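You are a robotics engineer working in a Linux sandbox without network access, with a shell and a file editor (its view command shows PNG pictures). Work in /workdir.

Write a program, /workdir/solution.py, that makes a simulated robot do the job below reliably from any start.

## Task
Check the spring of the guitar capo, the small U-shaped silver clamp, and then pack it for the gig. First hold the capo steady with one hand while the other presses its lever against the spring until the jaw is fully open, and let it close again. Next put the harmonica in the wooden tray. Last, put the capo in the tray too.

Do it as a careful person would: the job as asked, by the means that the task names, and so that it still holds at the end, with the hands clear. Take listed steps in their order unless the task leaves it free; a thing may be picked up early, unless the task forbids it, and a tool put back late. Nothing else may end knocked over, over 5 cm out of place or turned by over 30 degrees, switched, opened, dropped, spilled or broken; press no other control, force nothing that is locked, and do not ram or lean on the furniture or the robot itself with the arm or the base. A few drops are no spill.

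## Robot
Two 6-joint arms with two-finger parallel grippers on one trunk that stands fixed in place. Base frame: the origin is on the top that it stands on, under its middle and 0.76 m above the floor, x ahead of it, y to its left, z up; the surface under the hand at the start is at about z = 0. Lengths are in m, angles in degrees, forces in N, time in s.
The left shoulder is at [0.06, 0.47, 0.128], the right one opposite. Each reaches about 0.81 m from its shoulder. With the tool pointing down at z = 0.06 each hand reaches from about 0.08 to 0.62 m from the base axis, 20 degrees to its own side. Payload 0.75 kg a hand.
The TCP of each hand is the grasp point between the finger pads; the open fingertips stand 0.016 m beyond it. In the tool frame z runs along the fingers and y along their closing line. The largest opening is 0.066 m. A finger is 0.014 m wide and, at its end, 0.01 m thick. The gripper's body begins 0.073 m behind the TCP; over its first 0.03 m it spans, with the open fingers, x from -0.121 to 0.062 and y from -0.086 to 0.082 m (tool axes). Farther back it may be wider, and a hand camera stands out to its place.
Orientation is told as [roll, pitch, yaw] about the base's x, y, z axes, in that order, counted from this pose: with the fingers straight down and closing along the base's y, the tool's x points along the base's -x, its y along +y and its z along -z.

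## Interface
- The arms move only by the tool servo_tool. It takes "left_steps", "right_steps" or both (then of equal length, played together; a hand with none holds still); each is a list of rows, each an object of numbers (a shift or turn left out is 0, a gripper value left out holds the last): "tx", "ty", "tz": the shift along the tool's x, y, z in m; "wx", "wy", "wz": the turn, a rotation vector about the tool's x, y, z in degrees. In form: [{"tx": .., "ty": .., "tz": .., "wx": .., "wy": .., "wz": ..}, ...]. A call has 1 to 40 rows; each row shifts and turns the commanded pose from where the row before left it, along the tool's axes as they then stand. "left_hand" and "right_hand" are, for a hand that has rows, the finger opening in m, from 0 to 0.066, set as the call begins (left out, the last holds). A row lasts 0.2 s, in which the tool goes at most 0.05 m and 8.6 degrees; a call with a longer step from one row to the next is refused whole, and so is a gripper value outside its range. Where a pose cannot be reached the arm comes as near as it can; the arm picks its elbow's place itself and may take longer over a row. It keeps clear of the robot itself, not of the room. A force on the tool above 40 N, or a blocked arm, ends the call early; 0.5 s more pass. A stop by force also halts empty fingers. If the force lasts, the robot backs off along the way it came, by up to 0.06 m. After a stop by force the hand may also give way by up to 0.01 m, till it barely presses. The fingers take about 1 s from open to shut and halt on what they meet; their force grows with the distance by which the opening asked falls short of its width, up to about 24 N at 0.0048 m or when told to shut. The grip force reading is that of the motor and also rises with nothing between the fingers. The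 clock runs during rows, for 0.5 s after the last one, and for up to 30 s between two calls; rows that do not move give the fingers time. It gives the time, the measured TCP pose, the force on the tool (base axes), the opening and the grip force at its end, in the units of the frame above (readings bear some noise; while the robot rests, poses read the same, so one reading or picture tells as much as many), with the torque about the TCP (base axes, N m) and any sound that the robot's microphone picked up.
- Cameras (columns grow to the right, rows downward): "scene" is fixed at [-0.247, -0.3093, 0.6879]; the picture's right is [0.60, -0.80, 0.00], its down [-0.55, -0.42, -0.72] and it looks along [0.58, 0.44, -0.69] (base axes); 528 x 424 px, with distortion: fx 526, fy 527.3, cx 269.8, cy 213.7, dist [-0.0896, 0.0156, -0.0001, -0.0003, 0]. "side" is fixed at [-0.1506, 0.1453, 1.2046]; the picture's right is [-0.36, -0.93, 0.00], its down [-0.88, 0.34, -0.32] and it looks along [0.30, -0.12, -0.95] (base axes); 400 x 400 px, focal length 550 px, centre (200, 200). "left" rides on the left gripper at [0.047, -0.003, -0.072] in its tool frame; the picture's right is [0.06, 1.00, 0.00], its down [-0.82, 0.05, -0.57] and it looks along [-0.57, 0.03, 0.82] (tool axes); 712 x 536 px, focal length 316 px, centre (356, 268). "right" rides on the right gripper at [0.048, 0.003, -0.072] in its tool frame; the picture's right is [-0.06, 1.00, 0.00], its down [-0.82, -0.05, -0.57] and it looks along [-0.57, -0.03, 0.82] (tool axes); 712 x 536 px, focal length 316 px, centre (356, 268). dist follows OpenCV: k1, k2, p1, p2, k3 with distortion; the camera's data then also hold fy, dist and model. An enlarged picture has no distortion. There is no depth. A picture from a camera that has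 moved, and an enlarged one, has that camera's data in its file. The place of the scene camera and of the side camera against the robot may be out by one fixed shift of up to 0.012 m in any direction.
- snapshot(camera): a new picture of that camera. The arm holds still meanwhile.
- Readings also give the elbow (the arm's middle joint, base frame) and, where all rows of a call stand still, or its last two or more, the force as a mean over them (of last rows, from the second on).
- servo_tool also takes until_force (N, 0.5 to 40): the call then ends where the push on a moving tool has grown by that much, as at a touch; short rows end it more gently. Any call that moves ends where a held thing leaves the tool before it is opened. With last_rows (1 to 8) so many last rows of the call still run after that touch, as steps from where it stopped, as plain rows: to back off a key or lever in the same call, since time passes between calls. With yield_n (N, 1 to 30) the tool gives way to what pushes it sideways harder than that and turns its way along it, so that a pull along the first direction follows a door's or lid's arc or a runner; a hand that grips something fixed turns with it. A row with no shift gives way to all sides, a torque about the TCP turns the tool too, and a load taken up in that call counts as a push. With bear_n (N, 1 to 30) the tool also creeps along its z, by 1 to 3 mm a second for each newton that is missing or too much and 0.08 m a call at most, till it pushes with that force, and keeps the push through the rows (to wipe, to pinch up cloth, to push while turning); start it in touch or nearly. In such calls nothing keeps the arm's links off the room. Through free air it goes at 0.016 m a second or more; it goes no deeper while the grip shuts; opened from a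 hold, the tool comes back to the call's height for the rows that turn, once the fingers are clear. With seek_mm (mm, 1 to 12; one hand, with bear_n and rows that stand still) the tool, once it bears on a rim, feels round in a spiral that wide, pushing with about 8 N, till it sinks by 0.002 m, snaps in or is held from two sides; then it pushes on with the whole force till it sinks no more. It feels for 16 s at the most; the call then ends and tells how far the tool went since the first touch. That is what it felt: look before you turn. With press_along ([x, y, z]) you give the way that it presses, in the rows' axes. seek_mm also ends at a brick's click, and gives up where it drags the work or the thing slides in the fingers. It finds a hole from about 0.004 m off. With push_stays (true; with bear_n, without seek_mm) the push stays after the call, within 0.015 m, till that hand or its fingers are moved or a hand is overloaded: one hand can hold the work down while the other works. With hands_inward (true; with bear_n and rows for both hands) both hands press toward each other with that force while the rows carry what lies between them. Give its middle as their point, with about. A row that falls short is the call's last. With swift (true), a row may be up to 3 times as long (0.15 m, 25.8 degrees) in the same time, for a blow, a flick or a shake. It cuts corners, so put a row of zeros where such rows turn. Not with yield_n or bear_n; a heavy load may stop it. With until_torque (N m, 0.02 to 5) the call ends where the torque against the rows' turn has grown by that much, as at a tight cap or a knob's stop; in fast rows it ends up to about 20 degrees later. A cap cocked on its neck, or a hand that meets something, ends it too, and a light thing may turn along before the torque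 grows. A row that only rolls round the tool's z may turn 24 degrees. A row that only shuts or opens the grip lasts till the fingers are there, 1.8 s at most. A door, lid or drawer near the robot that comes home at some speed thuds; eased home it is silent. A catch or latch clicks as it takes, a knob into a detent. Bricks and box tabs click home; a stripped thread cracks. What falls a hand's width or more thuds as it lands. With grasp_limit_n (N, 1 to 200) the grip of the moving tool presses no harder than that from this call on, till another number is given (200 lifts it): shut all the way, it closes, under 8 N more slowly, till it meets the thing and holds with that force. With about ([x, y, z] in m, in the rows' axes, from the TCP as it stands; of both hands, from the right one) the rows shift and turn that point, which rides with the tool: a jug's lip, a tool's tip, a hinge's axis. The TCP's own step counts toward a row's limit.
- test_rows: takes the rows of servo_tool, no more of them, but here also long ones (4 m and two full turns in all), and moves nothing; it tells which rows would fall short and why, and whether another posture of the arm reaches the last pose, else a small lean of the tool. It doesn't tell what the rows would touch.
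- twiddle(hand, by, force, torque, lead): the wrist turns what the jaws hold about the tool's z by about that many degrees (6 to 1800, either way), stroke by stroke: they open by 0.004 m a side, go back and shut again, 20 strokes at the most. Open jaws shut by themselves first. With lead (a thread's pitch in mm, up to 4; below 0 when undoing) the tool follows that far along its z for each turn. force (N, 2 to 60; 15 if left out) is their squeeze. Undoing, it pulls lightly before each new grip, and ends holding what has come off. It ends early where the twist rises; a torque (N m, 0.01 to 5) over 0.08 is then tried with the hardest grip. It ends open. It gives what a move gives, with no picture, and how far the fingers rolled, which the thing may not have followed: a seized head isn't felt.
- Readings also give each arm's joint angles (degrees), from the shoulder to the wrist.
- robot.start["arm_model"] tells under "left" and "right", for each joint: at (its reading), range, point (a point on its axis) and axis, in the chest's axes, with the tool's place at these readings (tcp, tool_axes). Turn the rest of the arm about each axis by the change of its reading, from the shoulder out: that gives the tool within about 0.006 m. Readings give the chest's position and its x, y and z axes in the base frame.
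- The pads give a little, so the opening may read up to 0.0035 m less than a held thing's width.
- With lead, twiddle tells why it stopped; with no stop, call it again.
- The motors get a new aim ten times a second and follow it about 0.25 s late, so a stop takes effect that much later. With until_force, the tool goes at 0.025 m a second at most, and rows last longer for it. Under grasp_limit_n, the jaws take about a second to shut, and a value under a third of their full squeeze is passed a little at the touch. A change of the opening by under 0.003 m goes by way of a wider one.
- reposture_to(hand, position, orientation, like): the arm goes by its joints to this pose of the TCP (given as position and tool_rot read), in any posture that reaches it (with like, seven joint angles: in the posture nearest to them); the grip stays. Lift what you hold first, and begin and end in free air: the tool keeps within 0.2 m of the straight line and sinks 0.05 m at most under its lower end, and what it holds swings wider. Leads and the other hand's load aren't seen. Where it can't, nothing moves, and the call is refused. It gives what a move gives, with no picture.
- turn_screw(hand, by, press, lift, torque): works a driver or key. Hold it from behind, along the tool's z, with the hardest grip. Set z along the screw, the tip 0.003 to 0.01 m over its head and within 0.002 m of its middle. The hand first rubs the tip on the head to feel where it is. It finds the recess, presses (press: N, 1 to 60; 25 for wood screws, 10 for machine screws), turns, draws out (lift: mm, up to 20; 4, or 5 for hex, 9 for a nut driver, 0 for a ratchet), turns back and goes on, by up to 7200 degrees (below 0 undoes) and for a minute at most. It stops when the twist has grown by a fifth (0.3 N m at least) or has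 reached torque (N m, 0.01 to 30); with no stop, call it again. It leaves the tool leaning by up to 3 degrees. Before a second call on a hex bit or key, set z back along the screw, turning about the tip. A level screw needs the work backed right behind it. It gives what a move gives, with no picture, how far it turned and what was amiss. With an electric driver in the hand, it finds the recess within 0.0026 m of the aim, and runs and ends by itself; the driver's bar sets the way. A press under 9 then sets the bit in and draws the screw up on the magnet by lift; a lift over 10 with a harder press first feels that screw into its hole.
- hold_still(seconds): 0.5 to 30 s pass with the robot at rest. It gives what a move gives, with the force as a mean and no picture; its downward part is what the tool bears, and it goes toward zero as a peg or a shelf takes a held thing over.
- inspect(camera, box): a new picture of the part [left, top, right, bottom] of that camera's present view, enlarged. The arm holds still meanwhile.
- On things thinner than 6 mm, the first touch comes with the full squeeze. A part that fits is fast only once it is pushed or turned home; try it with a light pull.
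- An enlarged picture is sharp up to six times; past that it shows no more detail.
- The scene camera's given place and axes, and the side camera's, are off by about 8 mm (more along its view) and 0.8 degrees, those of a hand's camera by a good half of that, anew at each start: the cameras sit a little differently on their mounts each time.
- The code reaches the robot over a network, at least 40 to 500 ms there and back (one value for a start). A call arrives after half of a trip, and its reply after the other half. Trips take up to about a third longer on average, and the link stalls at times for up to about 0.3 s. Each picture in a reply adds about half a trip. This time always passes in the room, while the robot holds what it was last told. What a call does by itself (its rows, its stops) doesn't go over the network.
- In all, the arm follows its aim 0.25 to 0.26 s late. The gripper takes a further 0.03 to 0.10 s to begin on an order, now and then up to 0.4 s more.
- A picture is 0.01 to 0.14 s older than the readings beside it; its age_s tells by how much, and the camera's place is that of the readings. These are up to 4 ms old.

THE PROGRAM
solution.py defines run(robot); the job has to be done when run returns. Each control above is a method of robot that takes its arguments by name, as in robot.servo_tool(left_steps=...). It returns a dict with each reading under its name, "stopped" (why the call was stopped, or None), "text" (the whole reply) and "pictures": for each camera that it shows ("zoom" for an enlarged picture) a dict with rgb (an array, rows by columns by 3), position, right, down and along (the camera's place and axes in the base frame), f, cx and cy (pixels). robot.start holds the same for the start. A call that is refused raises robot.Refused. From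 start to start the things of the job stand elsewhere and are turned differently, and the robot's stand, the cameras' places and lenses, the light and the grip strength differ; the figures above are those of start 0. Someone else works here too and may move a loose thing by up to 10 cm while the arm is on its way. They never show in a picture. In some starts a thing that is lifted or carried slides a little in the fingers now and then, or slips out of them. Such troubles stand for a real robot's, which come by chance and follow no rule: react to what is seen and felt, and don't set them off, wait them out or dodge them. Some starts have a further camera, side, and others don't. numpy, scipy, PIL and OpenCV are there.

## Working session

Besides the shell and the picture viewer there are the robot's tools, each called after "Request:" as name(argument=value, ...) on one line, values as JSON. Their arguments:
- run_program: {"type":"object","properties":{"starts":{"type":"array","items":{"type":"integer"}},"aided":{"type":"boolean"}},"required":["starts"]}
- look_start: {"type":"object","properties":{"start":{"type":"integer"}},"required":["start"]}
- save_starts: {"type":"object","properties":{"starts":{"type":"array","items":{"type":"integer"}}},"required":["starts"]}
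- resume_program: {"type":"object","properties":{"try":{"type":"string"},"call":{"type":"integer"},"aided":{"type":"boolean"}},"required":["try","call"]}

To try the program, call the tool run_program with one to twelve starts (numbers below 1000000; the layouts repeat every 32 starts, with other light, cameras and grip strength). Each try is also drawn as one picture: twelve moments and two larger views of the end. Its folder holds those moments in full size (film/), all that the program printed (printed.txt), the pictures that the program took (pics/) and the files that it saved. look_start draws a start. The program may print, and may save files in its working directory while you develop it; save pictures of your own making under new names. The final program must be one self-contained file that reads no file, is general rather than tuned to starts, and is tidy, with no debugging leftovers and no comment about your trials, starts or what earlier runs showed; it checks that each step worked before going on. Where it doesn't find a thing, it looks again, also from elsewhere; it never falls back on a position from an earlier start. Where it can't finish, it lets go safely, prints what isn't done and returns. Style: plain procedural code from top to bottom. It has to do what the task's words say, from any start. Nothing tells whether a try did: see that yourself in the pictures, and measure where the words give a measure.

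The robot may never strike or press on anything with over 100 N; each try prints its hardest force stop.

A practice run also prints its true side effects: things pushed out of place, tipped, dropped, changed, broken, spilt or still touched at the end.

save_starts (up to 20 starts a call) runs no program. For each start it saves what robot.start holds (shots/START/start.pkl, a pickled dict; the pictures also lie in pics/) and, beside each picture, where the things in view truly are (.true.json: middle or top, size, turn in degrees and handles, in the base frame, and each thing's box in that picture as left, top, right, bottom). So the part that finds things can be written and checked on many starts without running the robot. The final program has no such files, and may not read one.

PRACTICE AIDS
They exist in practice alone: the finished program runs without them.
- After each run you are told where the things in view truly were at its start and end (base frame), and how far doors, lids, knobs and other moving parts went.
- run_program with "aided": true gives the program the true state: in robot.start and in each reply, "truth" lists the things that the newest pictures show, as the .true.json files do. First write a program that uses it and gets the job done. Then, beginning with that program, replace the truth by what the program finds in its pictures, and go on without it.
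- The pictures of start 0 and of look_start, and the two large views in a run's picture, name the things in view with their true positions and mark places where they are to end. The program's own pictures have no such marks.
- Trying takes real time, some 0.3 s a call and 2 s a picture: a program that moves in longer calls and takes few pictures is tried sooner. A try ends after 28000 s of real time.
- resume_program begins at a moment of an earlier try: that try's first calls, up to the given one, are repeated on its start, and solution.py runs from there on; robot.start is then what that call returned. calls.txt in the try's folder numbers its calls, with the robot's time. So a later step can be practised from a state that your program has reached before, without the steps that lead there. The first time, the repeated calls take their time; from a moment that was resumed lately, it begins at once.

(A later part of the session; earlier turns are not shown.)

View /workdir/pics/a.jpg

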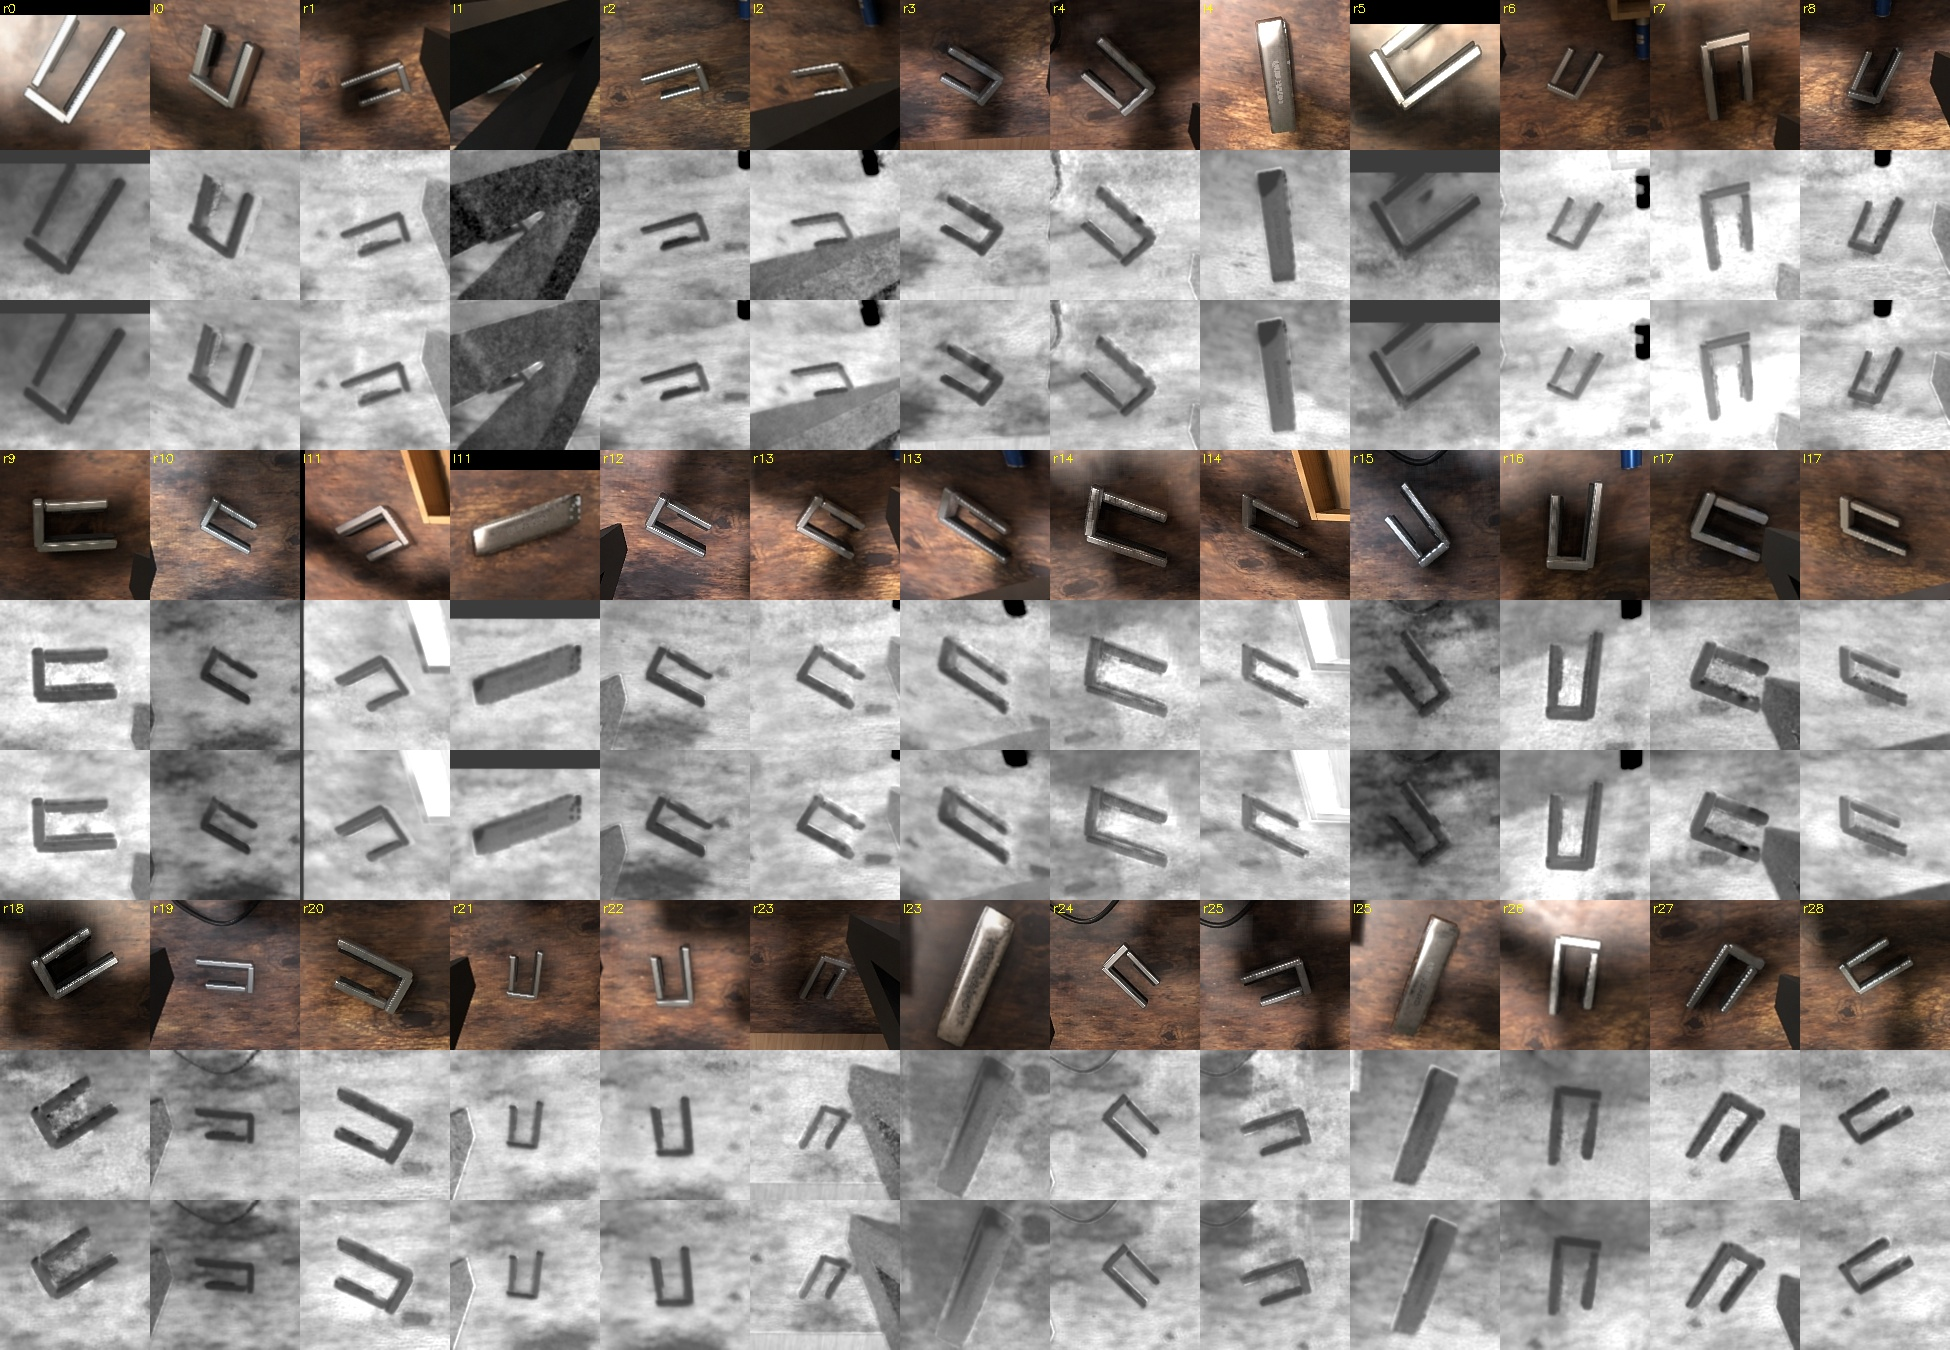

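```bash
cd /workdir; cat > dev/motion.py <<'E'
import cv2
import numpy as np
from scipy.spatial.transform import Rotation

# ---------------------------------------------------------------- frames

TOOL_DOWN = np.diag([-1.0, 1.0, -1.0])


def frame(place=(0, 0, 0), turn=(0, 0, 0)):
    """A 4 x 4 pose from a place and [roll, pitch, yaw] in degrees."""
    pose = np.eye(4)
    pose[:3, :3] = Rotation.from_euler("xyz", turn, degrees=True).as_matrix()
    pose[:3, 3] = place
    return pose


def tool_frame(place, turn):
    """A tool pose; with no turn the fingers point straight down."""
    pose = frame(place, turn)
    pose[:3, :3] = pose[:3, :3] @ TOOL_DOWN
    return pose


def twist(vector):
    """The pose change for a shift (m) and a rotation vector (rad)."""
    pose = np.eye(4)
    pose[:3, :3] = cv2.Rodrigues(np.array(vector[3:6], float))[0]
    pose[:3, 3] = vector[:3]
    return pose


def untwist(pose):
    return np.r_[pose[:3, 3], Rotation.from_matrix(pose[:3, :3]).as_rotvec()]


def apply(pose, points):
    return np.asarray(points, float) @ pose[:3, :3].T + pose[:3, 3]


def shifted(pose, shift):
    return frame(shift) @ pose


def heading(pose):
    return np.degrees(np.arctan2(pose[1, 0], pose[0, 0]))


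inv = np.linalg.inv

# ---------------------------------------------------------------- arms

JOINTS = [0, 1, 3, 4, 5, 6]
# How far (degrees) a joint's command must lead it to overcome friction, either way.
LEAD_UP = np.array([0.12, 0.65, 0.30, 0.08, 0.08, 0.08])
LEAD_DOWN = np.array([-0.14, -1.35, -0.30, -0.08, -0.18, -0.08])

state = {}


def set_up(robot):
    state.clear()
    state.update(robot=robot, readings=robot.start)
    chest = np.array(robot.start["chest position"])
    for hand in ("left", "right"):
        model = robot.start["arm_model"][hand]
        axes = np.array(model["axis"])[JOINTS]
        home = frame(chest + model["tcp"])
        home[:3, :3] = Rotation.from_matrix(np.transpose(model["tool_axes"])).as_matrix()
        state[hand] = dict(
            at=np.array(model["at"])[JOINTS], range=np.array(model["range"])[JOINTS],
            points=np.array(model["point"])[JOINTS] + chest, home=home,
            axes=axes / np.linalg.norm(axes, axis=1, keepdims=True))
        state[hand]["command"] = joints(hand)


def reading(hand, name):
    return state["readings"][hand + "_" + name]


def tool(hand):
    return tool_frame(reading(hand, "position"), reading(hand, "tool_rot"))


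def forward(hand, angles):
    """The tool pose and the Jacobian at these joint angles."""
    arm, pose, axes, points = state[hand], np.eye(4), [], []
    for axis, point, turn in zip(arm["axes"], arm["points"], np.radians(angles - arm["at"])):
        axes.append(pose[:3, :3] @ axis)
        points.append(apply(pose, point))
        link = twist(np.r_[0, 0, 0, axis * turn])
        link[:3, 3] = point - link[:3, :3] @ point
        pose = pose @ link
    pose = pose @ arm["home"]
    return pose, np.c_[np.cross(axes, pose[:3, 3] - np.array(points)), axes].T


def inverse(hand, goal, angles):
    """The joint angles near the given ones that bring the tool nearest to the goal."""
    angles = np.array(angles, float)
    for _ in range(40):
        pose, jacobian = forward(hand, angles)
        error = np.r_[goal[:3, 3] - pose[:3, 3], untwist(goal @ inv(pose))[3:]]
        if np.abs(error).max() < 3e-5:
            break
        step = np.degrees(np.linalg.solve(jacobian.T @ jacobian + 1e-5 * np.eye(6), jacobian.T @ error))
        angles += step * min(1.0, 15 / np.abs(step).max())
    return angles


def joints(hand):
    return inverse(hand, tool(hand), np.array(reading(hand, "joint angles"))[JOINTS])


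def posture(hand, goal):
    """The joint angles for a goal, with the wrist's roll taken within its own range."""
    seeds = [np.r_[joints(hand)[:5], roll] for roll in range(-165, 180, 30)]
    seed = max(seeds, key=lambda angles: np.sum(forward(hand, angles)[0][:3, :3] * goal[:3, :3]))
    angles = inverse(hand, goal, seed)
    angles[5] = (angles[5] + 180) % 360 - 180
    return angles


def reachable(hand, goal, margin=4):
    angles, limits = posture(hand, goal), state[hand]["range"]
    miss = np.linalg.norm(forward(hand, angles)[0][:3, 3] - goal[:3, 3])
    return miss < 0.001 and np.all((angles > limits[:, 0] + margin) & (angles < limits[:, 1] - margin))


def send(hand, commands, opening=None):
    """Play joint commands as tool rows; False if the robot stopped on the way."""
    arm = state[hand]
    poses = [forward(hand, angles)[0] for angles in [arm["command"]] + commands]
    rows = []
    for before, after in zip(poses, poses[1:]):
        step = untwist(inv(before) @ after)
        step[3:] = np.degrees(step[3:])
        parts = int(max(np.linalg.norm(step[:3]) / 0.045, np.linalg.norm(step[3:]) / 8)) + 1
        rows += [dict(zip(("tx", "ty", "tz", "wx", "wy", "wz"), (step / parts).tolist()))] * parts
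    for first in range(0, len(rows), 40):
        order = {hand + "_steps": rows[first:first + 40]}
        if opening is not None:
            order[hand + "_hand"] = float(opening)
        state["readings"] = state["robot"].servo_tool(**order)
        if state["readings"]["stopped"]:
            print("stopped:", state["readings"]["stopped"])
            arm["command"] = joints(hand)
            return False
    arm["command"] = commands[-1]
    return True


def move(hand, goal, stride=0.025, opening=None, free=True):
    """Move the TCP in a straight line, each joint's command leading it by its friction."""
    arm, begin = state[hand], tool(hand)
    first, last = joints(hand), posture(hand, goal)
    span = max(np.linalg.norm(goal[:3, 3] - begin[:3, 3]) / stride, np.abs(last - first).max() / 6,
               np.degrees(np.linalg.norm(untwist(inv(begin) @ goal)[3:])) / 6)
    count = int(1.3 * span) + 2
    angles, lead, commands = first, arm["command"] - first, []
    low, high = np.minimum(lead, LEAD_DOWN), np.maximum(lead, LEAD_UP)
    for part in np.arange(1, count + 1) / count:
        part = part - 0.3 * np.sin(2 * np.pi * part) / (2 * np.pi)
        pose = forward(hand, first + part * (last - first))[0]
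        pose[:3, 3] = begin[:3, 3] + part * (goal[:3, 3] - begin[:3, 3])
        ahead = inverse(hand, pose, angles)
        lead = np.clip(lead + 15 * (ahead - angles), low, high)
        angles = ahead
        commands.append(angles + lead)
    arrived = send(hand, commands + commands[-1:] * 2, opening)
    if arrived and free:
        now = joints(hand)
        lead = np.where(np.abs(now - first) > 0.5, lead, arm["command"] - now)
        arm["command"] = now + np.clip(lead, LEAD_DOWN, LEAD_UP)
    return arrived


def miss(hand, goal):
    return np.linalg.norm(tool(hand)[:3, 3] - goal[:3, 3])


def settle(hand, goal, within=0.001, stride=0.025, opening=None):
    """Move to a goal in free air, and correct until the readings show the tool there."""
    for _ in range(5):
        if not move(hand, goal, stride, opening):
            return False
        if miss(hand, goal) < within:
            break
    return True


def set_fingers(hand, opening):
    send(hand, [state[hand]["command"]] * 7, opening)
    return reading(hand, "opening")
E
cat > dev/dbg.py <<'E'

import pickle
np.set_printoptions(precision=4, suppress=True, linewidth=200)
LOG = []
def thing(name, r=None):
    for x in (r or state['truth']):
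        if x['name'] == name and 'centre' in x: return x
def shot(tag, hand):
    r = state['robot'].snapshot(camera=hand)
    if 'truth' in r:
        for x in r['truth']:
            state['truth'] = [x] + [y for y in state['truth'] if not (y['name'] == x['name'] and ('centre' in y) == ('centre' in x))]
    LOG.append(dict(tag=tag, hand=hand, pic=r['pictures'][hand], readings={k: v for k, v in state['readings'].items() if k not in ('pictures', 'text', 'truth')}, truth=list(state.get('truth', []))))
    return r['pictures'][hand]
_move = move
def move(hand, goal, *a, **k):
    ok = _move(hand, goal, *a, **k)
    print('  move', hand, 't=%.1f' % state['readings']['t'], goal[:3, 3], 'err', (tool(hand)[:3, 3] - goal[:3, 3]) * 1000, 'F', reading(hand, 'ft_force'), 'open', reading(hand, 'opening'), reading(hand, 'finger_force'))
    return ok
E
cat > dev/p4.py <<'E'
def run(robot):
    set_up(robot); state['truth'] = robot.start['truth']
    try: go(robot)
    finally: pickle.dump(LOG, open('log.pkl', 'wb'))
def go(robot):
    move('right', tool_frame([0.29, -0.13, 0.23], [0, 0, 0])); shot('survey', 'right')
    move('left', tool_frame([0.15, 0.25, 0.23], [0, 0, 0])); shot('survey', 'left')
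    for k in range(2):
        c = thing('guitar capo'); C = frame(c['centre'][:2] + [0], [0, 0, c['yaw']])
        g = C @ tool_frame([0.012, 0.0143, 0.11], [0, 0, 0])
        if not reachable('right', g): C = C @ frame(turn=[0, 0, 180]); print('flip')
        move('right', C @ tool_frame([0.02, 0.0, 0.11], [0, 0, 0]))
        if k == 0: shot('capo high', 'right')
    settle('right', C @ tool_frame([0.022, 0.005, 0.05], [0, 0, 0])); shot('capo low', 'right')
    settle('right', C @ tool_frame([0.012, 0.0143, 0.045], [0, 0, 0]), opening=0.022); shot('capo narrow', 'right')
    move('right', C @ tool_frame([0.012, 0.0143, 0.15], [0, 0, 0]), opening=0.01); shot('shut', 'right')
    move('right', tool_frame([0.35, -0.25, 0.2], [0, 0, 0]), opening=0.066)
    c = thing('harmonica')
    for y in (0, 180):
        C = frame(c['centre'][:2] + [0], [0, 0, c['yaw'] + y])
        if abs(posture('left', C @ tool_frame([0, 0, .1], [0, 0, 0]))[5]) <= 91: break
    move('left', C @ tool_frame([0.0, 0.0, 0.14], [0, 0, 0])); shot('harm high', 'left')
    settle('left', C @ tool_frame([0.0, 0.0, 0.065], [0, 0, 0])); shot('harm low', 'left')
    move('left', C @ tool_frame([0.0, 0.0, 0.16], [0, 0, 0]))
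    move('left', tool_frame([0.2, 0.09, 0.25], [0, 0, -90])); shot('tray high', 'left')
    c = thing('wooden tray') or dict(centre=[0.22, 0.08]); T = np.array(c['centre'][:2] + [0])
    move('left', tool_frame(T + [0.0, 0.0, 0.2], [0, 0, 0]), opening=0.028); shot('tray mid', 'left')
    move('left', tool_frame(T + [-0.02, 0.0, 0.1], [0, 0, 0])); shot('tray low', 'left')
    move('left', tool_frame([0.3, 0.25, 0.2], [0, 0, 0]))
E
cat dev/motion.py dev/dbg.py dev/p4.py > solution.py
```

```text
(no output)
```

Request:
run_program(starts=[7,11,14,23,24], aided=true)

```text
start 7: the program ran to its end; ended at 90 s after 33 calls; force stops 0; side effects: none; picture: runs/006_start7/film.png
truly, at the start (base frame, m): guitar capo middle [0.374, -0.029, 0.006], turned -170.0 degrees; capo jaw middle [0.372, -0.015, 0.006], turned to -0.0 degrees (shut 0.0, open 25.0); harmonica middle [0.249, 0.231, 0.011], turned -137.0 degrees; wooden tray top [0.17, 0.08, 0.006], turned 0.0 degrees; patch lead middle [0.258, -0.175, 0.011]; patch lead plug middle [0.199, -0.131, 0.018], turned -90.0 degrees; drive gain knob middle [0.166, -0.098, 0.043], turned to 135.0 degrees (shut 0.0, open 270.0); aa battery middle [0.3, 0.05, 0.007], turned 0.0 degrees; drive tone knob middle [0.166, -0.132, 0.043], turned to 135.0 degrees (shut 0.0, open 270.0); patch lead plug middle [0.199, -0.219, 0.018], turned -90.0 degrees; echo time knob middle [0.166, -0.218, 0.043], turned to 135.0 degrees (shut 0.0, open 270.0); power strip switch middle [0.502, 0.415, 0.04], turned to 12.0 degrees (shut -12.0, open 12.0); drive pedal middle [0.13, -0.115, 0.018], turned -90.0 degrees; echo mix knob middle [0.166, -0.252, 0.043], turned to 135.0 degrees (shut 0.0, open 270.0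); drive pedal footswitch middle [0.094, -0.115, 0.046], slid to -0.0 (shut 0.0, open 0.002); wooden tray middle [0.17, 0.08, 0.023], turned 0.0 degrees
truly, at the end (base frame, m): guitar capo middle [0.401, 0.036, 0.006], turned -152.0 degrees; capo jaw middle [0.394, 0.049, 0.006], turned to -0.0 degrees (shut 0.0, open 25.0); harmonica middle [0.249, 0.231, 0.011], turned -137.0 degrees; wooden tray top [0.17, 0.08, 0.006], turned 0.0 degrees; patch lead middle [0.258, -0.175, 0.011]; patch lead plug middle [0.199, -0.219, 0.018], turned -90.0 degrees; echo mix knob middle [0.166, -0.252, 0.043], turned to 135.0 degrees (shut 0.0, open 270.0); echo time knob middle [0.166, -0.218, 0.043], turned to 135.0 degrees (shut 0.0, open 270.0); patch lead plug middle [0.199, -0.131, 0.018], turned -90.0 degrees; drive tone knob middle [0.166, -0.132, 0.043], turned to 135.0 degrees (shut 0.0, open 270.0); aa battery middle [0.3, 0.05, 0.007], turned 0.0 degrees; wooden tray middle [0.17, 0.08, 0.023], turned 0.0 degrees; drive gain knob middle [0.166, -0.098, 0.043], turned to 135.0 degrees (shut 0.0, open 270.0); echo pedal middle [0.13, -0.235, 0.018], turned -90.0 degrees; power strip switch middle [0.502, 0.415, 0.04], turned to 12.0 degrees (shut -12.0, open 12.0); drive pedal middle [0.13, -0.115, 0.018], turned -90.0 degrees
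truly, parts that move: capo jaw turns from 0 (shut) to 25 (open) degrees: -0 at the start, -0 to -0 on the way, -0 at the end; drive gain knob turns from 0 (shut) to 270 (open) degrees: 135 at the start, 135 to 135 on the way, 135 at the end; drive tone knob turns from 0 (shut) to 270 (open) degrees: 135 at the start, 135 to 135 on the way, 135 at the end; echo time knob turns from 0 (shut) to 270 (open) degrees: 135 at the start, 135 to 135 on the way, 135 at the end; power strip switch turns from -12 (shut) to 12 (open) degrees: 12 at the start, 12 to 12 on the way, 12 at the end; echo mix knob turns from 0 (shut) to 270 (open) degrees: 135 at the start, 135 to 135 on the way, 135 at the end; drive pedal footswitch slides from 0 (shut) to 2 (open) mm: -0 at the start, -0 to -0 on the way, -0 at the end; echo pedal footswitch slides from 0 (shut) to 2 (open) mm: -0 at the start, -0 to -0 on the way, -0 at the end
  move right t=2.5 [ 0.29 -0.13  0.23] err [-1.2 -0.1  1.7] F [10.0, 13.4, 6.8] open 0.0661 0.1
  move left t=7.8 [0.15 0.25 0.23] err [1.2 0.5 2.8] F [5.7, -9.9, 4.5] open 0.0662 0.1
  move right t=20.0 [ 0.3543 -0.0325  0.11  ] err [ 1.7962 -1.827  -2.5   ] F [-11.3, -16.2, -3.2] open 0.0661 0.2
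  move right t=22.9 [ 0.3543 -0.0325  0.11  ] err [ 1.3962 -0.127   1.6   ] F [3.6, 4.6, -5.0] open 0.0661 0.0
  move right t=25.5 [ 0.3532 -0.0377  0.05  ] err [ 0.3975  0.3443 -1.9   ] F [1.6, 3.7, 5.0] open 0.0661 0.2
  move right t=27.4 [ 0.3532 -0.0377  0.05  ] err [-0.0025 -0.2557 -2.1   ] F [1.6, 2.8, -6.1] open 0.0661 0.0
  move right t=29.4 [ 0.3532 -0.0377  0.05  ] err [-0.0025 -0.0557 -0.6   ] F [7.0, 11.9, -3.5] open 0.0661 0.0
  move right t=32.2 [ 0.3647 -0.0452  0.045 ] err [-0.3655 -0.7335  1.7   ] F [0.7, 1.6, 4.8] open 0.0223 0.0
  move right t=34.0 [ 0.3647 -0.0452  0.045 ] err [-0.0655  0.6665 -0.6   ] F [-5.7, -9.6, 0.9] open 0.0223 0.0
  move right t=37.9 [ 0.3647 -0.0452  0.15  ] err [ 0.4345 -0.0335 -2.3   ] F [-8.5, -9.9, -7.3] open 0.0102 0.0
  move right t=49.5 [ 0.35 -0.25  0.2 ] err [-1.2  0.2  3.9] F [10.4, 8.6, 2.2] open 0.0659 0.0
  move left t=58.1 [0.249 0.231 0.14 ] err [-2.7  2.5 -5.3] F [-7.6, 7.5, -0.7] open 0.0662 0.0
  move left t=61.5 [0.249 0.231 0.065] err [ 0.8 -0.2  2.2] F [0.7, -3.1, 6.5] open 0.0662 0.1
  move left t=63.6 [0.249 0.231 0.065] err [ 0.6 -1.  -0.1] F [2.7, -1.4, 6.4] open 0.0662 0.2
  move left t=65.8 [0.249 0.231 0.065] err [ 0.3 -0.6 -0.4] F [2.2, -4.4, -3.2] open 0.0662 0.0
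  move left t=69.2 [0.249 0.231 0.16 ] err [-0.4  1.4 -2.1] F [0.8, -1.2, -9.2] open 0.0662 0.0
  move left t=74.0 [0.2  0.09 0.25] err [ 1.6 -2.  -2.5] F [-5.5, 16.9, -10.7] open 0.0662 0.1
  move left t=80.9 [0.17 0.08 0.2 ] err [-0.2  0.   3.3] F [6.0, -16.0, 5.8] open 0.0279 0.1
  move left t=84.8 [0.15 0.08 0.1 ] err [ 0.4 -1.6 -0.9] F [2.0, -2.5, 6.4] open 0.0279 0.2
  move left t=90.1 [0.3  0.25 0.2 ] err [-1.8  3.  -0.4] F [-0.9, -1.1, -8.5] open 0.0279 0.0

start 11: the program ran to its end; ended at 58 s after 29 calls; force stops 0; side effects: none; picture: runs/006_start11/film.png
truly, at the start (base frame, m): guitar capo middle [0.284, -0.117, 0.006], turned 111.0 degrees; capo jaw middle [0.298, -0.112, 0.006], turned to -0.0 degrees (shut 0.0, open 25.0); harmonica middle [0.235, 0.306, 0.011], turned 108.0 degrees; wooden tray top [0.17, 0.03, 0.006], turned 0.0 degrees; aa battery middle [0.3, 0.0, 0.007], turned 0.0 degrees; drive gain knob middle [0.166, -0.148, 0.043], turned to 135.0 degrees (shut 0.0, open 270.0); patch lead plug middle [0.199, -0.181, 0.018], turned -90.0 degrees; patch lead middle [0.258, -0.225, 0.011]; drive tone knob middle [0.166, -0.182, 0.043], turned to 135.0 degrees (shut 0.0, open 270.0); wooden tray middle [0.17, 0.03, 0.023], turned 0.0 degrees; drive pedal middle [0.13, -0.165, 0.018], turned -90.0 degrees; patch lead plug middle [0.199, -0.269, 0.018], turned -90.0 degrees; echo time knob middle [0.166, -0.268, 0.043], turned to 135.0 degrees (shut 0.0, open 270.0); drive pedal footswitch middle [0.094, -0.165, 0.046], slid to -0.0 (shut 0.0, open 0.002); echo mix knob middle [0.166, -0.302, 0.043], turned to 135.0 degrees (shut 0.0, open 270.0); echo pedal middle [0.13, -0.285, 0.018], turned -90.0 degrees
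truly, at the end (base frame, m): guitar capo middle [0.284, -0.117, 0.006], turned 111.0 degrees; capo jaw middle [0.298, -0.112, 0.006], turned to -0.0 degrees (shut 0.0, open 25.0); harmonica middle [0.235, 0.306, 0.011], turned 108.0 degrees; wooden tray top [0.17, 0.03, 0.006], turned 0.0 degrees; patch lead middle [0.258, -0.225, 0.011]; patch lead plug middle [0.199, -0.269, 0.018], turned -90.0 degrees; echo time knob middle [0.166, -0.268, 0.043], turned to 135.0 degrees (shut 0.0, open 270.0); patch lead plug middle [0.199, -0.181, 0.018], turned -90.0 degrees; echo mix knob middle [0.166, -0.302, 0.043], turned to 135.0 degrees (shut 0.0, open 270.0); drive tone knob middle [0.166, -0.182, 0.043], turned to 135.0 degrees (shut 0.0, open 270.0); drive gain knob middle [0.166, -0.148, 0.043], turned to 135.0 degrees (shut 0.0, open 270.0); power strip switch middle [0.502, 0.365, 0.04], turned to 12.0 degrees (shut -12.0, open 12.0); echo pedal middle [0.13, -0.285, 0.018], turned -90.0 degrees; drive pedal middle [0.13, -0.165, 0.018], turned -90.0 degrees; drive pedal footswitch middle [0.094, -0.165, 0.046], slid to -0.0 (shut 0.0, open 0.002); wooden tray middle [0.17, 0.03, 0.023], turned 0.0 degrees
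truly, parts that move: capo jaw turns from 0 (shut) to 25 (open) degrees: -0 at the start, -0 to -0 on the way, -0 at the end; drive gain knob turns from 0 (shut) to 270 (open) degrees: 135 at the start, 135 to 135 on the way, 135 at the end; drive tone knob turns from 0 (shut) to 270 (open) degrees: 135 at the start, 135 to 135 on the way, 135 at the end; echo time knob turns from 0 (shut) to 270 (open) degrees: 135 at the start, 135 to 135 on the way, 135 at the end; drive pedal footswitch slides from 0 (shut) to 2 (open) mm: -0 at the start, -0 to -0 on the way, -0 at the end; echo mix knob turns from 0 (shut) to 270 (open) degrees: 135 at the start, 135 to 135 on the way, 135 at the end; power strip switch turns from -12 (shut) to 12 (open) degrees: 12 at the start, 12 to 12 on the way, 12 at the end; echo pedal footswitch slides from 0 (shut) to 2 (open) mm: -0 at the start, -0 to -0 on the way, -0 at the end
  move right t=2.3 [ 0.29 -0.13  0.23] err [0.1 0.1 1.6] F [10.5, 15.4, 6.5] open 0.0659 0.1
  move left t=5.7 [0.15 0.25 0.23] err [-1.1  1.9  1.5] F [5.7, -10.1, 6.7] open 0.0661 0.1
  move right t=12.3 [ 0.2768 -0.0983  0.11  ] err [ 0.2674 -0.6716  0.4   ] F [1.8, 1.9, 6.7] open 0.0659 0.0
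  move right t=13.9 [ 0.2768 -0.0983  0.11  ] err [-0.9326 -0.0716 -1.7   ] F [-8.3, -15.1, -3.6] open 0.0659 0.0
  move right t=16.0 [ 0.2714 -0.0983  0.05  ] err [-1.548   1.2531  0.2   ] F [1.4, 3.4, 6.8] open 0.0659 0.1
  move right t=17.4 [ 0.2714 -0.0983  0.05  ] err [ 0.752  -0.2469 -0.2   ] F [5.6, 9.3, 1.0] open 0.0659 0.1
  move right t=19.0 [ 0.2663 -0.1109  0.045 ] err [ 1.4506 -1.1783 -1.    ] F [7.7, 15.3, -2.2] open 0.0218 0.1
  move right t=20.4 [ 0.2663 -0.1109  0.045 ] err [ 0.8506 -0.5783  0.4   ] F [4.7, 6.2, -4.6] open 0.0218 0.1
  move right t=21.9 [ 0.2663 -0.1109  0.045 ] err [-0.4494 -0.2783 -0.8   ] F [-6.3, -14.4, -0.9] open 0.0218 0.0
  move right t=24.5 [ 0.2663 -0.1109  0.15  ] err [-0.5494 -0.2783  0.5   ] F [2.3, 4.6, -4.9] open 0.0093 0.0
  move right t=31.0 [ 0.35 -0.25  0.2 ] err [ 0.5 -0.6  1. ] F [1.9, 2.8, -6.4] open 0.0659 0.0
  move left t=36.7 [0.235 0.306 0.14 ] err [ 0.3 -1.5 -0.9] F [-0.8, -1.0, 5.6] open 0.0661 0.0
  move left t=38.9 [0.235 0.306 0.065] err [0.5 0.1 0.7] F [0.2, -0.6, 7.6] open 0.0661 0.2
  move left t=41.3 [0.235 0.306 0.16 ] err [-0.5  1.9 -0.3] F [2.0, -1.8, -9.2] open 0.0661 0.1
  move left t=45.2 [0.2  0.09 0.25] err [ 2.9 -1.9 -2.5] F [-4.8, 11.9, -6.3] open 0.0661 0.1
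  move left t=50.9 [0.17 0.03 0.2 ] err [ 0.  -0.1 -1.9] F [-4.3, 17.2, -5.6] open 0.0278 0.0
  move left t=53.5 [0.15 0.03 0.1 ] err [-1.3 -0.8  2. ] F [1.3, -2.0, 6.4] open 0.0278 0.0
  move left t=57.8 [0.3  0.25 0.2 ] err [ 0.3  1.8 -1.5] F [1.9, -3.2, -8.1] open 0.0278 0.1

start 14: the program ran to its end; ended at 70 s after 36 calls; force stops 0; side effects: none; picture: runs/006_start14/film.png
truly, at the start (base frame, m): guitar capo middle [0.284, -0.05, 0.006], turned -115.0 degrees; capo jaw middle [0.272, -0.043, 0.006], turned to -0.0 degrees (shut 0.0, open 25.0); harmonica middle [0.099, 0.277, 0.011], turned 134.0 degrees; wooden tray top [0.17, 0.08, 0.006], turned 0.0 degrees; drive gain knob middle [0.166, -0.098, 0.043], turned to 135.0 degrees (shut 0.0, open 270.0); aa battery middle [0.3, 0.05, 0.007], turned 0.0 degrees; drive tone knob middle [0.166, -0.132, 0.043], turned to 135.0 degrees (shut 0.0, open 270.0); patch lead plug middle [0.199, -0.131, 0.018], turned -90.0 degrees; patch lead middle [0.258, -0.175, 0.011]; wooden tray middle [0.17, 0.08, 0.023], turned 0.0 degrees; drive pedal middle [0.13, -0.115, 0.018], turned -90.0 degrees; drive pedal footswitch middle [0.094, -0.115, 0.046], slid to -0.0 (shut 0.0, open 0.002); echo time knob middle [0.166, -0.218, 0.043], turned to 135.0 degrees (shut 0.0, open 270.0); patch lead plug middle [0.199, -0.219, 0.018], turned -90.0 degrees; echo mix knob middle [0.166, -0.252, 0.043], turned to 135.0 degrees (shut 0.0, open 270.0); echo pedal middle [0.13, -0.235, 0.018], turned -90.0 degrees
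truly, at the end (base frame, m): guitar capo middle [0.284, -0.05, 0.006], turned -115.0 degrees; capo jaw middle [0.272, -0.043, 0.006], turned to -0.0 degrees (shut 0.0, open 25.0); harmonica middle [0.099, 0.277, 0.011], turned 134.0 degrees; wooden tray top [0.17, 0.08, 0.006], turned 0.0 degrees; patch lead middle [0.258, -0.175, 0.011]; patch lead plug middle [0.199, -0.219, 0.018], turned -90.0 degrees; echo mix knob middle [0.166, -0.252, 0.043], turned to 135.0 degrees (shut 0.0, open 270.0); echo time knob middle [0.166, -0.218, 0.043], turned to 135.0 degrees (shut 0.0, open 270.0); patch lead plug middle [0.199, -0.131, 0.018], turned -90.0 degrees; drive tone knob middle [0.166, -0.132, 0.043], turned to 135.0 degrees (shut 0.0, open 270.0); aa battery middle [0.3, 0.05, 0.007], turned 0.0 degrees; wooden tray middle [0.17, 0.08, 0.023], turned 0.0 degrees; drive gain knob middle [0.166, -0.098, 0.043], turned to 135.0 degrees (shut 0.0, open 270.0); echo pedal middle [0.13, -0.235, 0.018], turned -90.0 degrees; echo pedal footswitch middle [0.094, -0.235, 0.046], slid to -0.0 (shut 0.0, open 0.002); drive pedal middle [0.13, -0.115, 0.018], turned -90.0 degrees
truly, parts that move: capo jaw turns from 0 (shut) to 25 (open) degrees: -0 at the start, -0 to -0 on the way, -0 at the end; drive gain knob turns from 0 (shut) to 270 (open) degrees: 135 at the start, 135 to 135 on the way, 135 at the end; drive tone knob turns from 0 (shut) to 270 (open) degrees: 135 at the start, 135 to 135 on the way, 135 at the end; drive pedal footswitch slides from 0 (shut) to 2 (open) mm: -0 at the start, -0 to -0 on the way, -0 at the end; echo time knob turns from 0 (shut) to 270 (open) degrees: 135 at the start, 135 to 135 on the way, 135 at the end; echo mix knob turns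 from 0 (shut) to 270 (open) degrees: 135 at the start, 135 to 135 on the way, 135 at the end; echo pedal footswitch slides from 0 (shut) to 2 (open) mm: -0 at the start, -0 to -0 on the way, -0 at the end; power strip switch turns from -12 (shut) to 12 (open) degrees: 12 at the start, 12 to 12 on the way, 12 at the end
, 16.6, 6.2] open 0.0658 0.0
  move left t=6.0 [0.15 0.25 0.23] err [-0.5  4.6  3.1] F [5.5, -9.0, 7.2] open 0.0658 0.0
flip
  move right t=11.0 [ 0.2925 -0.0319  0.11  ] err [ 0.6476 -2.1262 -1.3   ] F [-8.9, -18.2, -1.8] open 0.0658 0.0
flip
  move right t=13.1 [ 0.2925 -0.0319  0.11  ] err [-0.2524  1.2738 -1.2   ] F [6.4, 12.1, -0.9] open 0.0658 0.1
  move right t=15.4 [ 0.2888 -0.0279  0.05  ] err [ 0.5339 -0.9519  3.1   ] F [2.5, 3.3, 5.9] open 0.0658 0.2
  move right t=17.1 [ 0.2888 -0.0279  0.05  ] err [-0.2661 -1.0519 -1.6   ] F [-8.7, -17.6, -0.8] open 0.0658 0.0
  move right t=18.7 [ 0.2888 -0.0279  0.05  ] err [ 0.8339  0.6481 -0.4   ] F [-2.5, -1.9, -2.8] open 0.0658 0.2
  move right t=20.4 [ 0.2888 -0.0279  0.05  ] err [-0.1661  0.5481 -0.9   ] F [8.9, 17.2, -0.1] open 0.0658 0.1
  move right t=22.1 [ 0.2888 -0.0279  0.05  ] err [-0.6661  0.1481 -0.6   ] F [4.5, 9.4, -2.8] open 0.0658 0.1
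  move right t=24.2 [ 0.2761 -0.0331  0.045 ] err [-1.1112  0.4809 -4.2   ] F [10.8, 19.7, -2.0] open 0.0227 0.0
  move right t=25.9 [ 0.2761 -0.0331  0.045 ] err [ 0.1888 -0.9191 -1.6   ] F [5.0, 13.4, -5.4] open 0.0227 0.0
  move right t=27.5 [ 0.2761 -0.0331  0.045 ] err [-0.3112 -0.7191  0.5   ] F [7.4, 13.2, -3.5] open 0.0227 0.1
  move right t=30.6 [ 0.2761 -0.0331  0.15  ] err [-1.2112  0.1809  1.1   ] F [1.4, 2.3, -8.0] open 0.0103 0.1
  move right t=35.6 [ 0.35 -0.25  0.2 ] err [-0.8 -1.   5.5] F [7.9, 6.3, 0.2] open 0.0659 0.0
  move left t=39.1 [0.099 0.277 0.14 ] err [ 0.2 -3.4  0.9] F [3.5, -9.2, 4.5] open 0.0658 0.1
  move left t=41.8 [0.099 0.277 0.065] err [-0.1  1.4 -2.6] F [0.3, -0.3, 7.4] open 0.0658 0.1
  move left t=43.5 [0.099 0.277 0.065] err [ 0.8 -0.9  2.5] F [2.1, -3.5, -4.4] open 0.0658 0.0
  move left t=45.1 [0.099 0.277 0.065] err [ 0.1  0.4 -3.7] F [-2.0, 6.3, 2.1] open 0.0658 0.1
  move left t=46.8 [0.099 0.277 0.065] err [ 0.1 -1.3  2.3] F [2.3, -7.3, -4.8] open 0.0658 0.0
  move left t=48.5 [0.099 0.277 0.065] err [ 0.4  1.3 -2. ] F [-1.0, -1.5, 6.2] open 0.0658 0.0
  move left t=51.6 [0.099 0.277 0.16 ] err [-0.5  0.7  1.5] F [0.2, -0.6, -7.8] open 0.0658 0.1
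  move left t=55.7 [0.2  0.09 0.25] err [ 1.9 -1.5 -8.5] F [-6.1, 14.8, -8.4] open 0.0658 0.0
  move left t=61.9 [0.17 0.08 0.2 ] err [ 0.4 -2.1  2.8] F [5.3, -16.1, 5.3] open 0.0279 0.0
  move left t=65.0 [0.15 0.08 0.1 ] err [-0.7 -0.4 -0.8] F [2.0, -3.1, 6.3] open 0.0279 0.1
  move left t=69.5 [0.3  0.25 0.2 ] err [-0.7  2.9  0. ] F [-0.6, 0.6, -8.6] open 0.0279 0.0

start 23: the program ran to its end; ended at 78 s after 34 calls; force stops 0; side effects: none; picture: runs/006_start23/film.png
truly, at the start (base frame, m): guitar capo middle [0.491, -0.06, 0.006], turned 160.0 degrees; capo jaw middle [0.496, -0.047, 0.006], turned to -0.0 degrees (shut 0.0, open 25.0); harmonica middle [0.307, 0.154, 0.011], turned -19.0 degrees; wooden tray top [0.22, 0.03, 0.006], turned 0.0 degrees; drive gain knob middle [0.216, -0.148, 0.043], turned to 135.0 degrees (shut 0.0, open 270.0); drive tone knob middle [0.216, -0.182, 0.043], turned to 135.0 degrees (shut 0.0, open 270.0); patch lead plug middle [0.249, -0.181, 0.018], turned -90.0 degrees; patch lead middle [0.308, -0.225, 0.011]; wooden tray middle [0.22, 0.03, 0.023], turned 0.0 degrees; echo time knob middle [0.216, -0.268, 0.043], turned to 135.0 degrees (shut 0.0, open 270.0); aa battery middle [0.35, 0.0, 0.007], turned 0.0 degrees; patch lead plug middle [0.249, -0.269, 0.018], turned -90.0 degrees; drive pedal middle [0.18, -0.165, 0.018], turned -90.0 degrees; echo mix knob middle [0.216, -0.302, 0.043], turned to 135.0 degrees (shut 0.0, open 270.0); echo pedal middle [0.18, -0.285, 0.018], turned -90.0 degrees; power strip switch middle [0.552, 0.365, 0.04], turned to 12.0 degrees (shut -12.0, open 12.0)
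truly, at the end (base frame, m): guitar capo middle [0.491, -0.06, 0.006], turned 160.0 degrees; capo jaw middle [0.496, -0.047, 0.006], turned to -0.0 degrees (shut 0.0, open 25.0); harmonica middle [0.307, 0.154, 0.011], turned -19.0 degrees; wooden tray top [0.22, 0.03, 0.006], turned 0.0 degrees; patch lead middle [0.308, -0.225, 0.011]; echo time knob middle [0.216, -0.268, 0.043], turned to 135.0 degrees (shut 0.0, open 270.0); patch lead plug middle [0.249, -0.269, 0.018], turned -90.0 degrees; echo mix knob middle [0.216, -0.302, 0.043], turned to 135.0 degrees (shut 0.0, open 270.0); drive tone knob middle [0.216, -0.182, 0.043], turned to 135.0 degrees (shut 0.0, open 270.0); patch lead plug middle [0.249, -0.181, 0.018], turned -90.0 degrees; drive gain knob middle [0.216, -0.148, 0.043], turned to 135.0 degrees (shut 0.0, open 270.0); echo pedal middle [0.18, -0.285, 0.018], turned -90.0 degrees; drive pedal middle [0.18, -0.165, 0.018], turned -90.0 degrees; drive pedal footswitch middle [0.144, -0.165, 0.046], slid to -0.0 (shut 0.0, open 0.002); wooden tray middle [0.22, 0.03, 0.023], turned 0.0 degrees; power strip switch middle [0.552, 0.365, 0.04], turned to 12.0 degrees (shut -12.0, open 12.0)
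truly, parts that move: capo jaw turns from 0 (shut) to 25 (open) degrees: -0 at the start, -0 to -0 on the way, -0 at the end; drive gain knob turns from 0 (shut) to 270 (open) degrees: 135 at the start, 135 to 135 on the way, 135 at the end; drive tone knob turns from 0 (shut) to 270 (open) degrees: 135 at the start, 135 to 135 on the way, 135 at the end; echo time knob turns from 0 (shut) to 270 (open) degrees: 135 at the start, 135 to 135 on the way, 135 at the end; echo mix knob turns from 0 (shut) to 270 (open) degrees: 135 at the start, 135 to 135 on the way, 135 at the end; power strip switch turns from -12 (shut) to 12 (open) degrees: 12 at the start, 12 to 12 on the way, 12 at the end; echo pedal footswitch slides from 0 (shut) to 2 (open) mm: -0 at the start, -0 to -0 on the way, -0 at the end; drive pedal footswitch slides from 0 (shut) to 2 (open) mm: -0 at the start, -0 to -0 on the way, -0 at the end
  move right t=2.0 [ 0.29 -0.13  0.23] err [-1.   0.2  0. ] F [10.7, 14.6, 5.6] open 0.0658 0.0
  move left t=6.2 [0.15 0.25 0.23] err [-1.   1.5  3. ] F [4.8, -8.6, 5.9] open 0.066 0.1
  move right t=15.9 [ 0.4722 -0.0532  0.11  ] err [-4.0061 -5.4404 -4.4   ] F [-0.8, 0.3, 2.9] open 0.0658 0.2
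  move right t=18.2 [ 0.4722 -0.0532  0.11  ] err [-6.6061 -3.3404 -7.6   ] F [1.9, 0.6, -6.0] open 0.0658 0.1
  move right t=21.2 [ 0.4686 -0.0572  0.05  ] err [ -3.0167  -0.926  -17.4   ] F [7.9, 8.6, -3.2] open 0.0658 0.0
  move right t=22.9 [ 0.4686 -0.0572  0.05  ] err [ 0.5833 -0.626  17.5   ] F [20.3, 21.2, 0.6] open 0.0658 0.1
  move right t=24.5 [ 0.4686 -0.0572  0.05  ] err [1.8833 0.974  6.9   ] F [-19.8, -21.2, -3.2] open 0.0658 0.0
  move right t=26.2 [ 0.4686 -0.0572  0.05  ] err [-1.3167  0.674  -3.6   ] F [-20.7, -21.5, -3.3] open 0.0658 0.2
  move right t=27.9 [ 0.4686 -0.0572  0.05  ] err [-0.0167 -0.926  -4.8   ] F [20.3, 19.0, -1.6] open 0.0658 0.0
  move right t=30.0 [ 0.4748 -0.0693  0.045 ] err [1.0672 0.2334 0.7   ] F [24.9, 23.6, 0.4] open 0.0223 0.1
  move right t=31.7 [ 0.4748 -0.0693  0.045 ] err [ 0.0672 -0.0666  0.    ] F [24.4, 22.4, 0.4] open 0.0223 0.0
  move right t=35.6 [ 0.4748 -0.0693  0.15  ] err [-8.1328 -7.8666 -4.3   ] F [1.4, 2.0, -7.5] open 0.01 0.0
  move right t=44.8 [ 0.35 -0.25  0.2 ] err [-0.6 -1.4  6.7] F [12.2, 8.5, 2.9] open 0.0659 0.1
  move left t=48.5 [0.307 0.154 0.14 ] err [-2.5  0.  -8.9] F [-8.9, 10.0, -1.8] open 0.066 0.0
  move left t=51.3 [0.307 0.154 0.065] err [3.5 0.8 2.3] F [0.8, -2.1, 5.7] open 0.066 0.0
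  move left t=53.0 [0.307 0.154 0.065] err [-0.3 -2.1  1.2] F [10.1, -11.0, -1.6] open 0.066 0.1
  move left t=54.6 [0.307 0.154 0.065] err [-1.   0.9 -1. ] F [9.2, -12.1, 0.0] open 0.066 0.0
  move left t=56.3 [0.307 0.154 0.065] err [-0.2  0.7 -0.4] F [-7.5, 8.6, -0.6] open 0.066 0.0
  move left t=59.2 [0.307 0.154 0.16 ] err [0.  1.2 1.5] F [-0.7, 1.7, -9.2] open 0.066 0.1
  move left t=64.0 [0.2  0.09 0.25] err [-1.3 -2.4 -1.6] F [-4.4, 15.4, -9.9] open 0.066 0.0
  move left t=69.9 [0.22 0.03 0.2 ] err [ 2.2 -0.3 -0.1] F [-6.4, 16.8, -6.0] open 0.0281 0.0
  move left t=73.1 [0.2  0.03 0.1 ] err [ 1.4 -1.4  1.5] F [1.8, -4.3, 5.8] open 0.0281 0.2
  move left t=77.9 [0.3  0.25 0.2 ] err [-0.2  2.6  3.9] F [6.8, -7.2, 2.0] open 0.0281 0.1

start 24: the program ran to its end; ended at 54 s after 28 calls; force stops 0; side effects: none; picture: runs/006_start24/film.png
truly, at the start (base frame, m): guitar capo middle [0.385, -0.229, 0.006], turned -138.0 degrees; capo jaw middle [0.376, -0.218, 0.006], turned to -0.0 degrees (shut 0.0, open 25.0); harmonica middle [0.197, 0.268, 0.011], turned -81.0 degrees; wooden tray top [0.22, -0.02, 0.006], turned 0.0 degrees; drive gain knob middle [0.216, -0.198, 0.043], turned to 135.0 degrees (shut 0.0, open 270.0); drive tone knob middle [0.216, -0.232, 0.043], turned to 135.0 degrees (shut 0.0, open 270.0); patch lead plug middle [0.249, -0.231, 0.018], turned -90.0 degrees; patch lead middle [0.308, -0.275, 0.011]; echo time knob middle [0.216, -0.318, 0.043], turned to 135.0 degrees (shut 0.0, open 270.0); drive pedal footswitch middle [0.144, -0.215, 0.046], slid to -0.0 (shut 0.0, open 0.002); drive pedal middle [0.18, -0.215, 0.018], turned -90.0 degrees; aa battery middle [0.35, -0.05, 0.007], turned 0.0 degrees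; patch lead plug middle [0.249, -0.319, 0.018], turned -90.0 degrees; wooden tray middle [0.22, -0.02, 0.023], turned 0.0 degrees; echo mix knob middle [0.216, -0.352, 0.043], turned to 135.0 degrees (shut 0.0, open 270.0); echo pedal footswitch middle [0.144, -0.335, 0.046], slid to -0.0 (shut 0.0, open 0.002)
truly, at the end (base frame, m): guitar capo middle [0.439, -0.241, 0.006], turned -90.0 degrees; capo jaw middle [0.425, -0.24, 0.006], turned to -0.0 degrees (shut 0.0, open 25.0); harmonica middle [0.197, 0.268, 0.011], turned -81.0 degrees; wooden tray top [0.22, -0.02, 0.006], turned 0.0 degrees; patch lead middle [0.308, -0.275, 0.011]; patch lead plug middle [0.249, -0.231, 0.018], turned -90.0 degrees; drive tone knob middle [0.216, -0.232, 0.043], turned to 135.0 degrees (shut 0.0, open 270.0); drive gain knob middle [0.216, -0.198, 0.043], turned to 135.0 degrees (shut 0.0, open 270.0); patch lead plug middle [0.249, -0.319, 0.018], turned -90.0 degrees; echo time knob middle [0.216, -0.318, 0.043], turned to 135.0 degrees (shut 0.0, open 270.0); echo mix knob middle [0.216, -0.352, 0.043], turned to 135.0 degrees (shut 0.0, open 270.0); drive pedal middle [0.18, -0.215, 0.018], turned -90.0 degrees; drive pedal footswitch middle [0.144, -0.215, 0.046], slid to -0.0 (shut 0.0, open 0.002); echo pedal middle [0.18, -0.335, 0.018], turned -90.0 degrees; echo pedal footswitch middle [0.144, -0.335, 0.046], slid to -0.0 (shut 0.0, open 0.002); aa battery middle [0.35, -0.05, 0.007], turned 0.0 degrees
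truly, parts that move: capo jaw turns from 0 (shut) to 25 (open) degrees: -0 at the start, -0 to -0 on the way, -0 at the end; drive gain knob turns from 0 (shut) to 270 (open) degrees: 135 at the start, 135 to 135 on the way, 135 at the end; drive tone knob turns from 0 (shut) to 270 (open) degrees: 135 at the start, 135 to 135 on the way, 135 at the end; echo time knob turns from 0 (shut) to 270 (open) degrees: 135 at the start, 135 to 135 on the way, 135 at the end; drive pedal footswitch slides from 0 (shut) to 2 (open) mm: -0 at the start, -0 to -0 on the way, -0 at the end; echo mix knob turns from 0 (shut) to 270 (open) degrees: 135 at the start, 135 to 135 on the way, 135 at the end; echo pedal footswitch slides from 0 (shut) to 2 (open) mm: -0 at the start, -0 to -0 on the way, -0 at the end
  move right t=2.2 [ 0.29 -0.13  0.23] err [-0.8 -0.1 -1.1] F [-7.6, -12.8, -5.2] open 0.0661 0.0
  move left t=6.4 [0.15 0.25 0.23] err [-1.8  1.3  3.2] F [4.9, -11.0, 5.3] open 0.0659 0.0
flip
  move right t=10.9 [ 0.3999 -0.2156  0.11  ] err [1.2371 0.5174 0.7   ] F [0.3, 0.9, 4.5] open 0.0661 0.1
flip
  move right t=12.8 [ 0.3999 -0.2156  0.11  ] err [-0.0629  0.9174 -0.1   ] F [-0.8, -1.6, 1.5] open 0.0661 0.0
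  move right t=14.9 [ 0.398  -0.2106  0.05  ] err [-0.8035  0.1634  0.8   ] F [1.6, 0.6, 5.6] open 0.0661 0.0
  move right t=16.4 [ 0.398  -0.2106  0.05  ] err [ 0.1965 -0.4366 -0.8   ] F [2.4, 1.9, 6.2] open 0.0661 0.1
  move right t=18.2 [ 0.3843 -0.2103  0.045 ] err [-0.0492  0.2435 -1.    ] F [12.9, 9.3, -2.2] open 0.0228 0.1
  move right t=19.7 [ 0.3843 -0.2103  0.045 ] err [-0.1492  0.0435  0.1   ] F [11.7, 10.8, -2.0] open 0.0228 0.1
  move right t=22.5 [ 0.3843 -0.2103  0.15  ] err [-0.1492 -1.3565  0.7   ] F [2.6, 0.8, -6.1] open 0.0106 0.1
  move right t=26.1 [ 0.35 -0.25  0.2 ] err [0.1 0.7 1.8] F [8.8, 6.0, 0.5] open 0.066 0.0
  move left t=31.8 [0.197 0.268 0.14 ] err [ 0.  1. -2.] F [0.0, -1.9, 7.4] open 0.0659 0.0
  move left t=34.2 [0.197 0.268 0.065] err [0.7 0.4 0.5] F [1.4, -0.8, 7.2] open 0.0659 0.0
  move left t=36.8 [0.197 0.268 0.16 ] err [-1.7  1.9  0.2] F [0.8, 0.1, -10.1] open 0.0659 0.1
  move left t=40.3 [0.2  0.09 0.25] err [ 0.1 -1.9 -5.2] F [-5.7, 15.7, -10.6] open 0.0659 0.1
  move left t=45.9 [ 0.22 -0.02  0.2 ] err [-1.  -1.5  0.2] F [-3.4, 11.8, -3.7] open 0.0282 0.0
  move left t=48.7 [ 0.2  -0.02  0.1 ] err [ 0.8  1.2 -3.3] F [3.0, -8.9, 5.5] open 0.0282 0.1
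  move left t=53.6 [0.3  0.25 0.2 ] err [0.6 0.  4.6] F [11.0, -11.5, 3.7] open 0.0282 0.1
```

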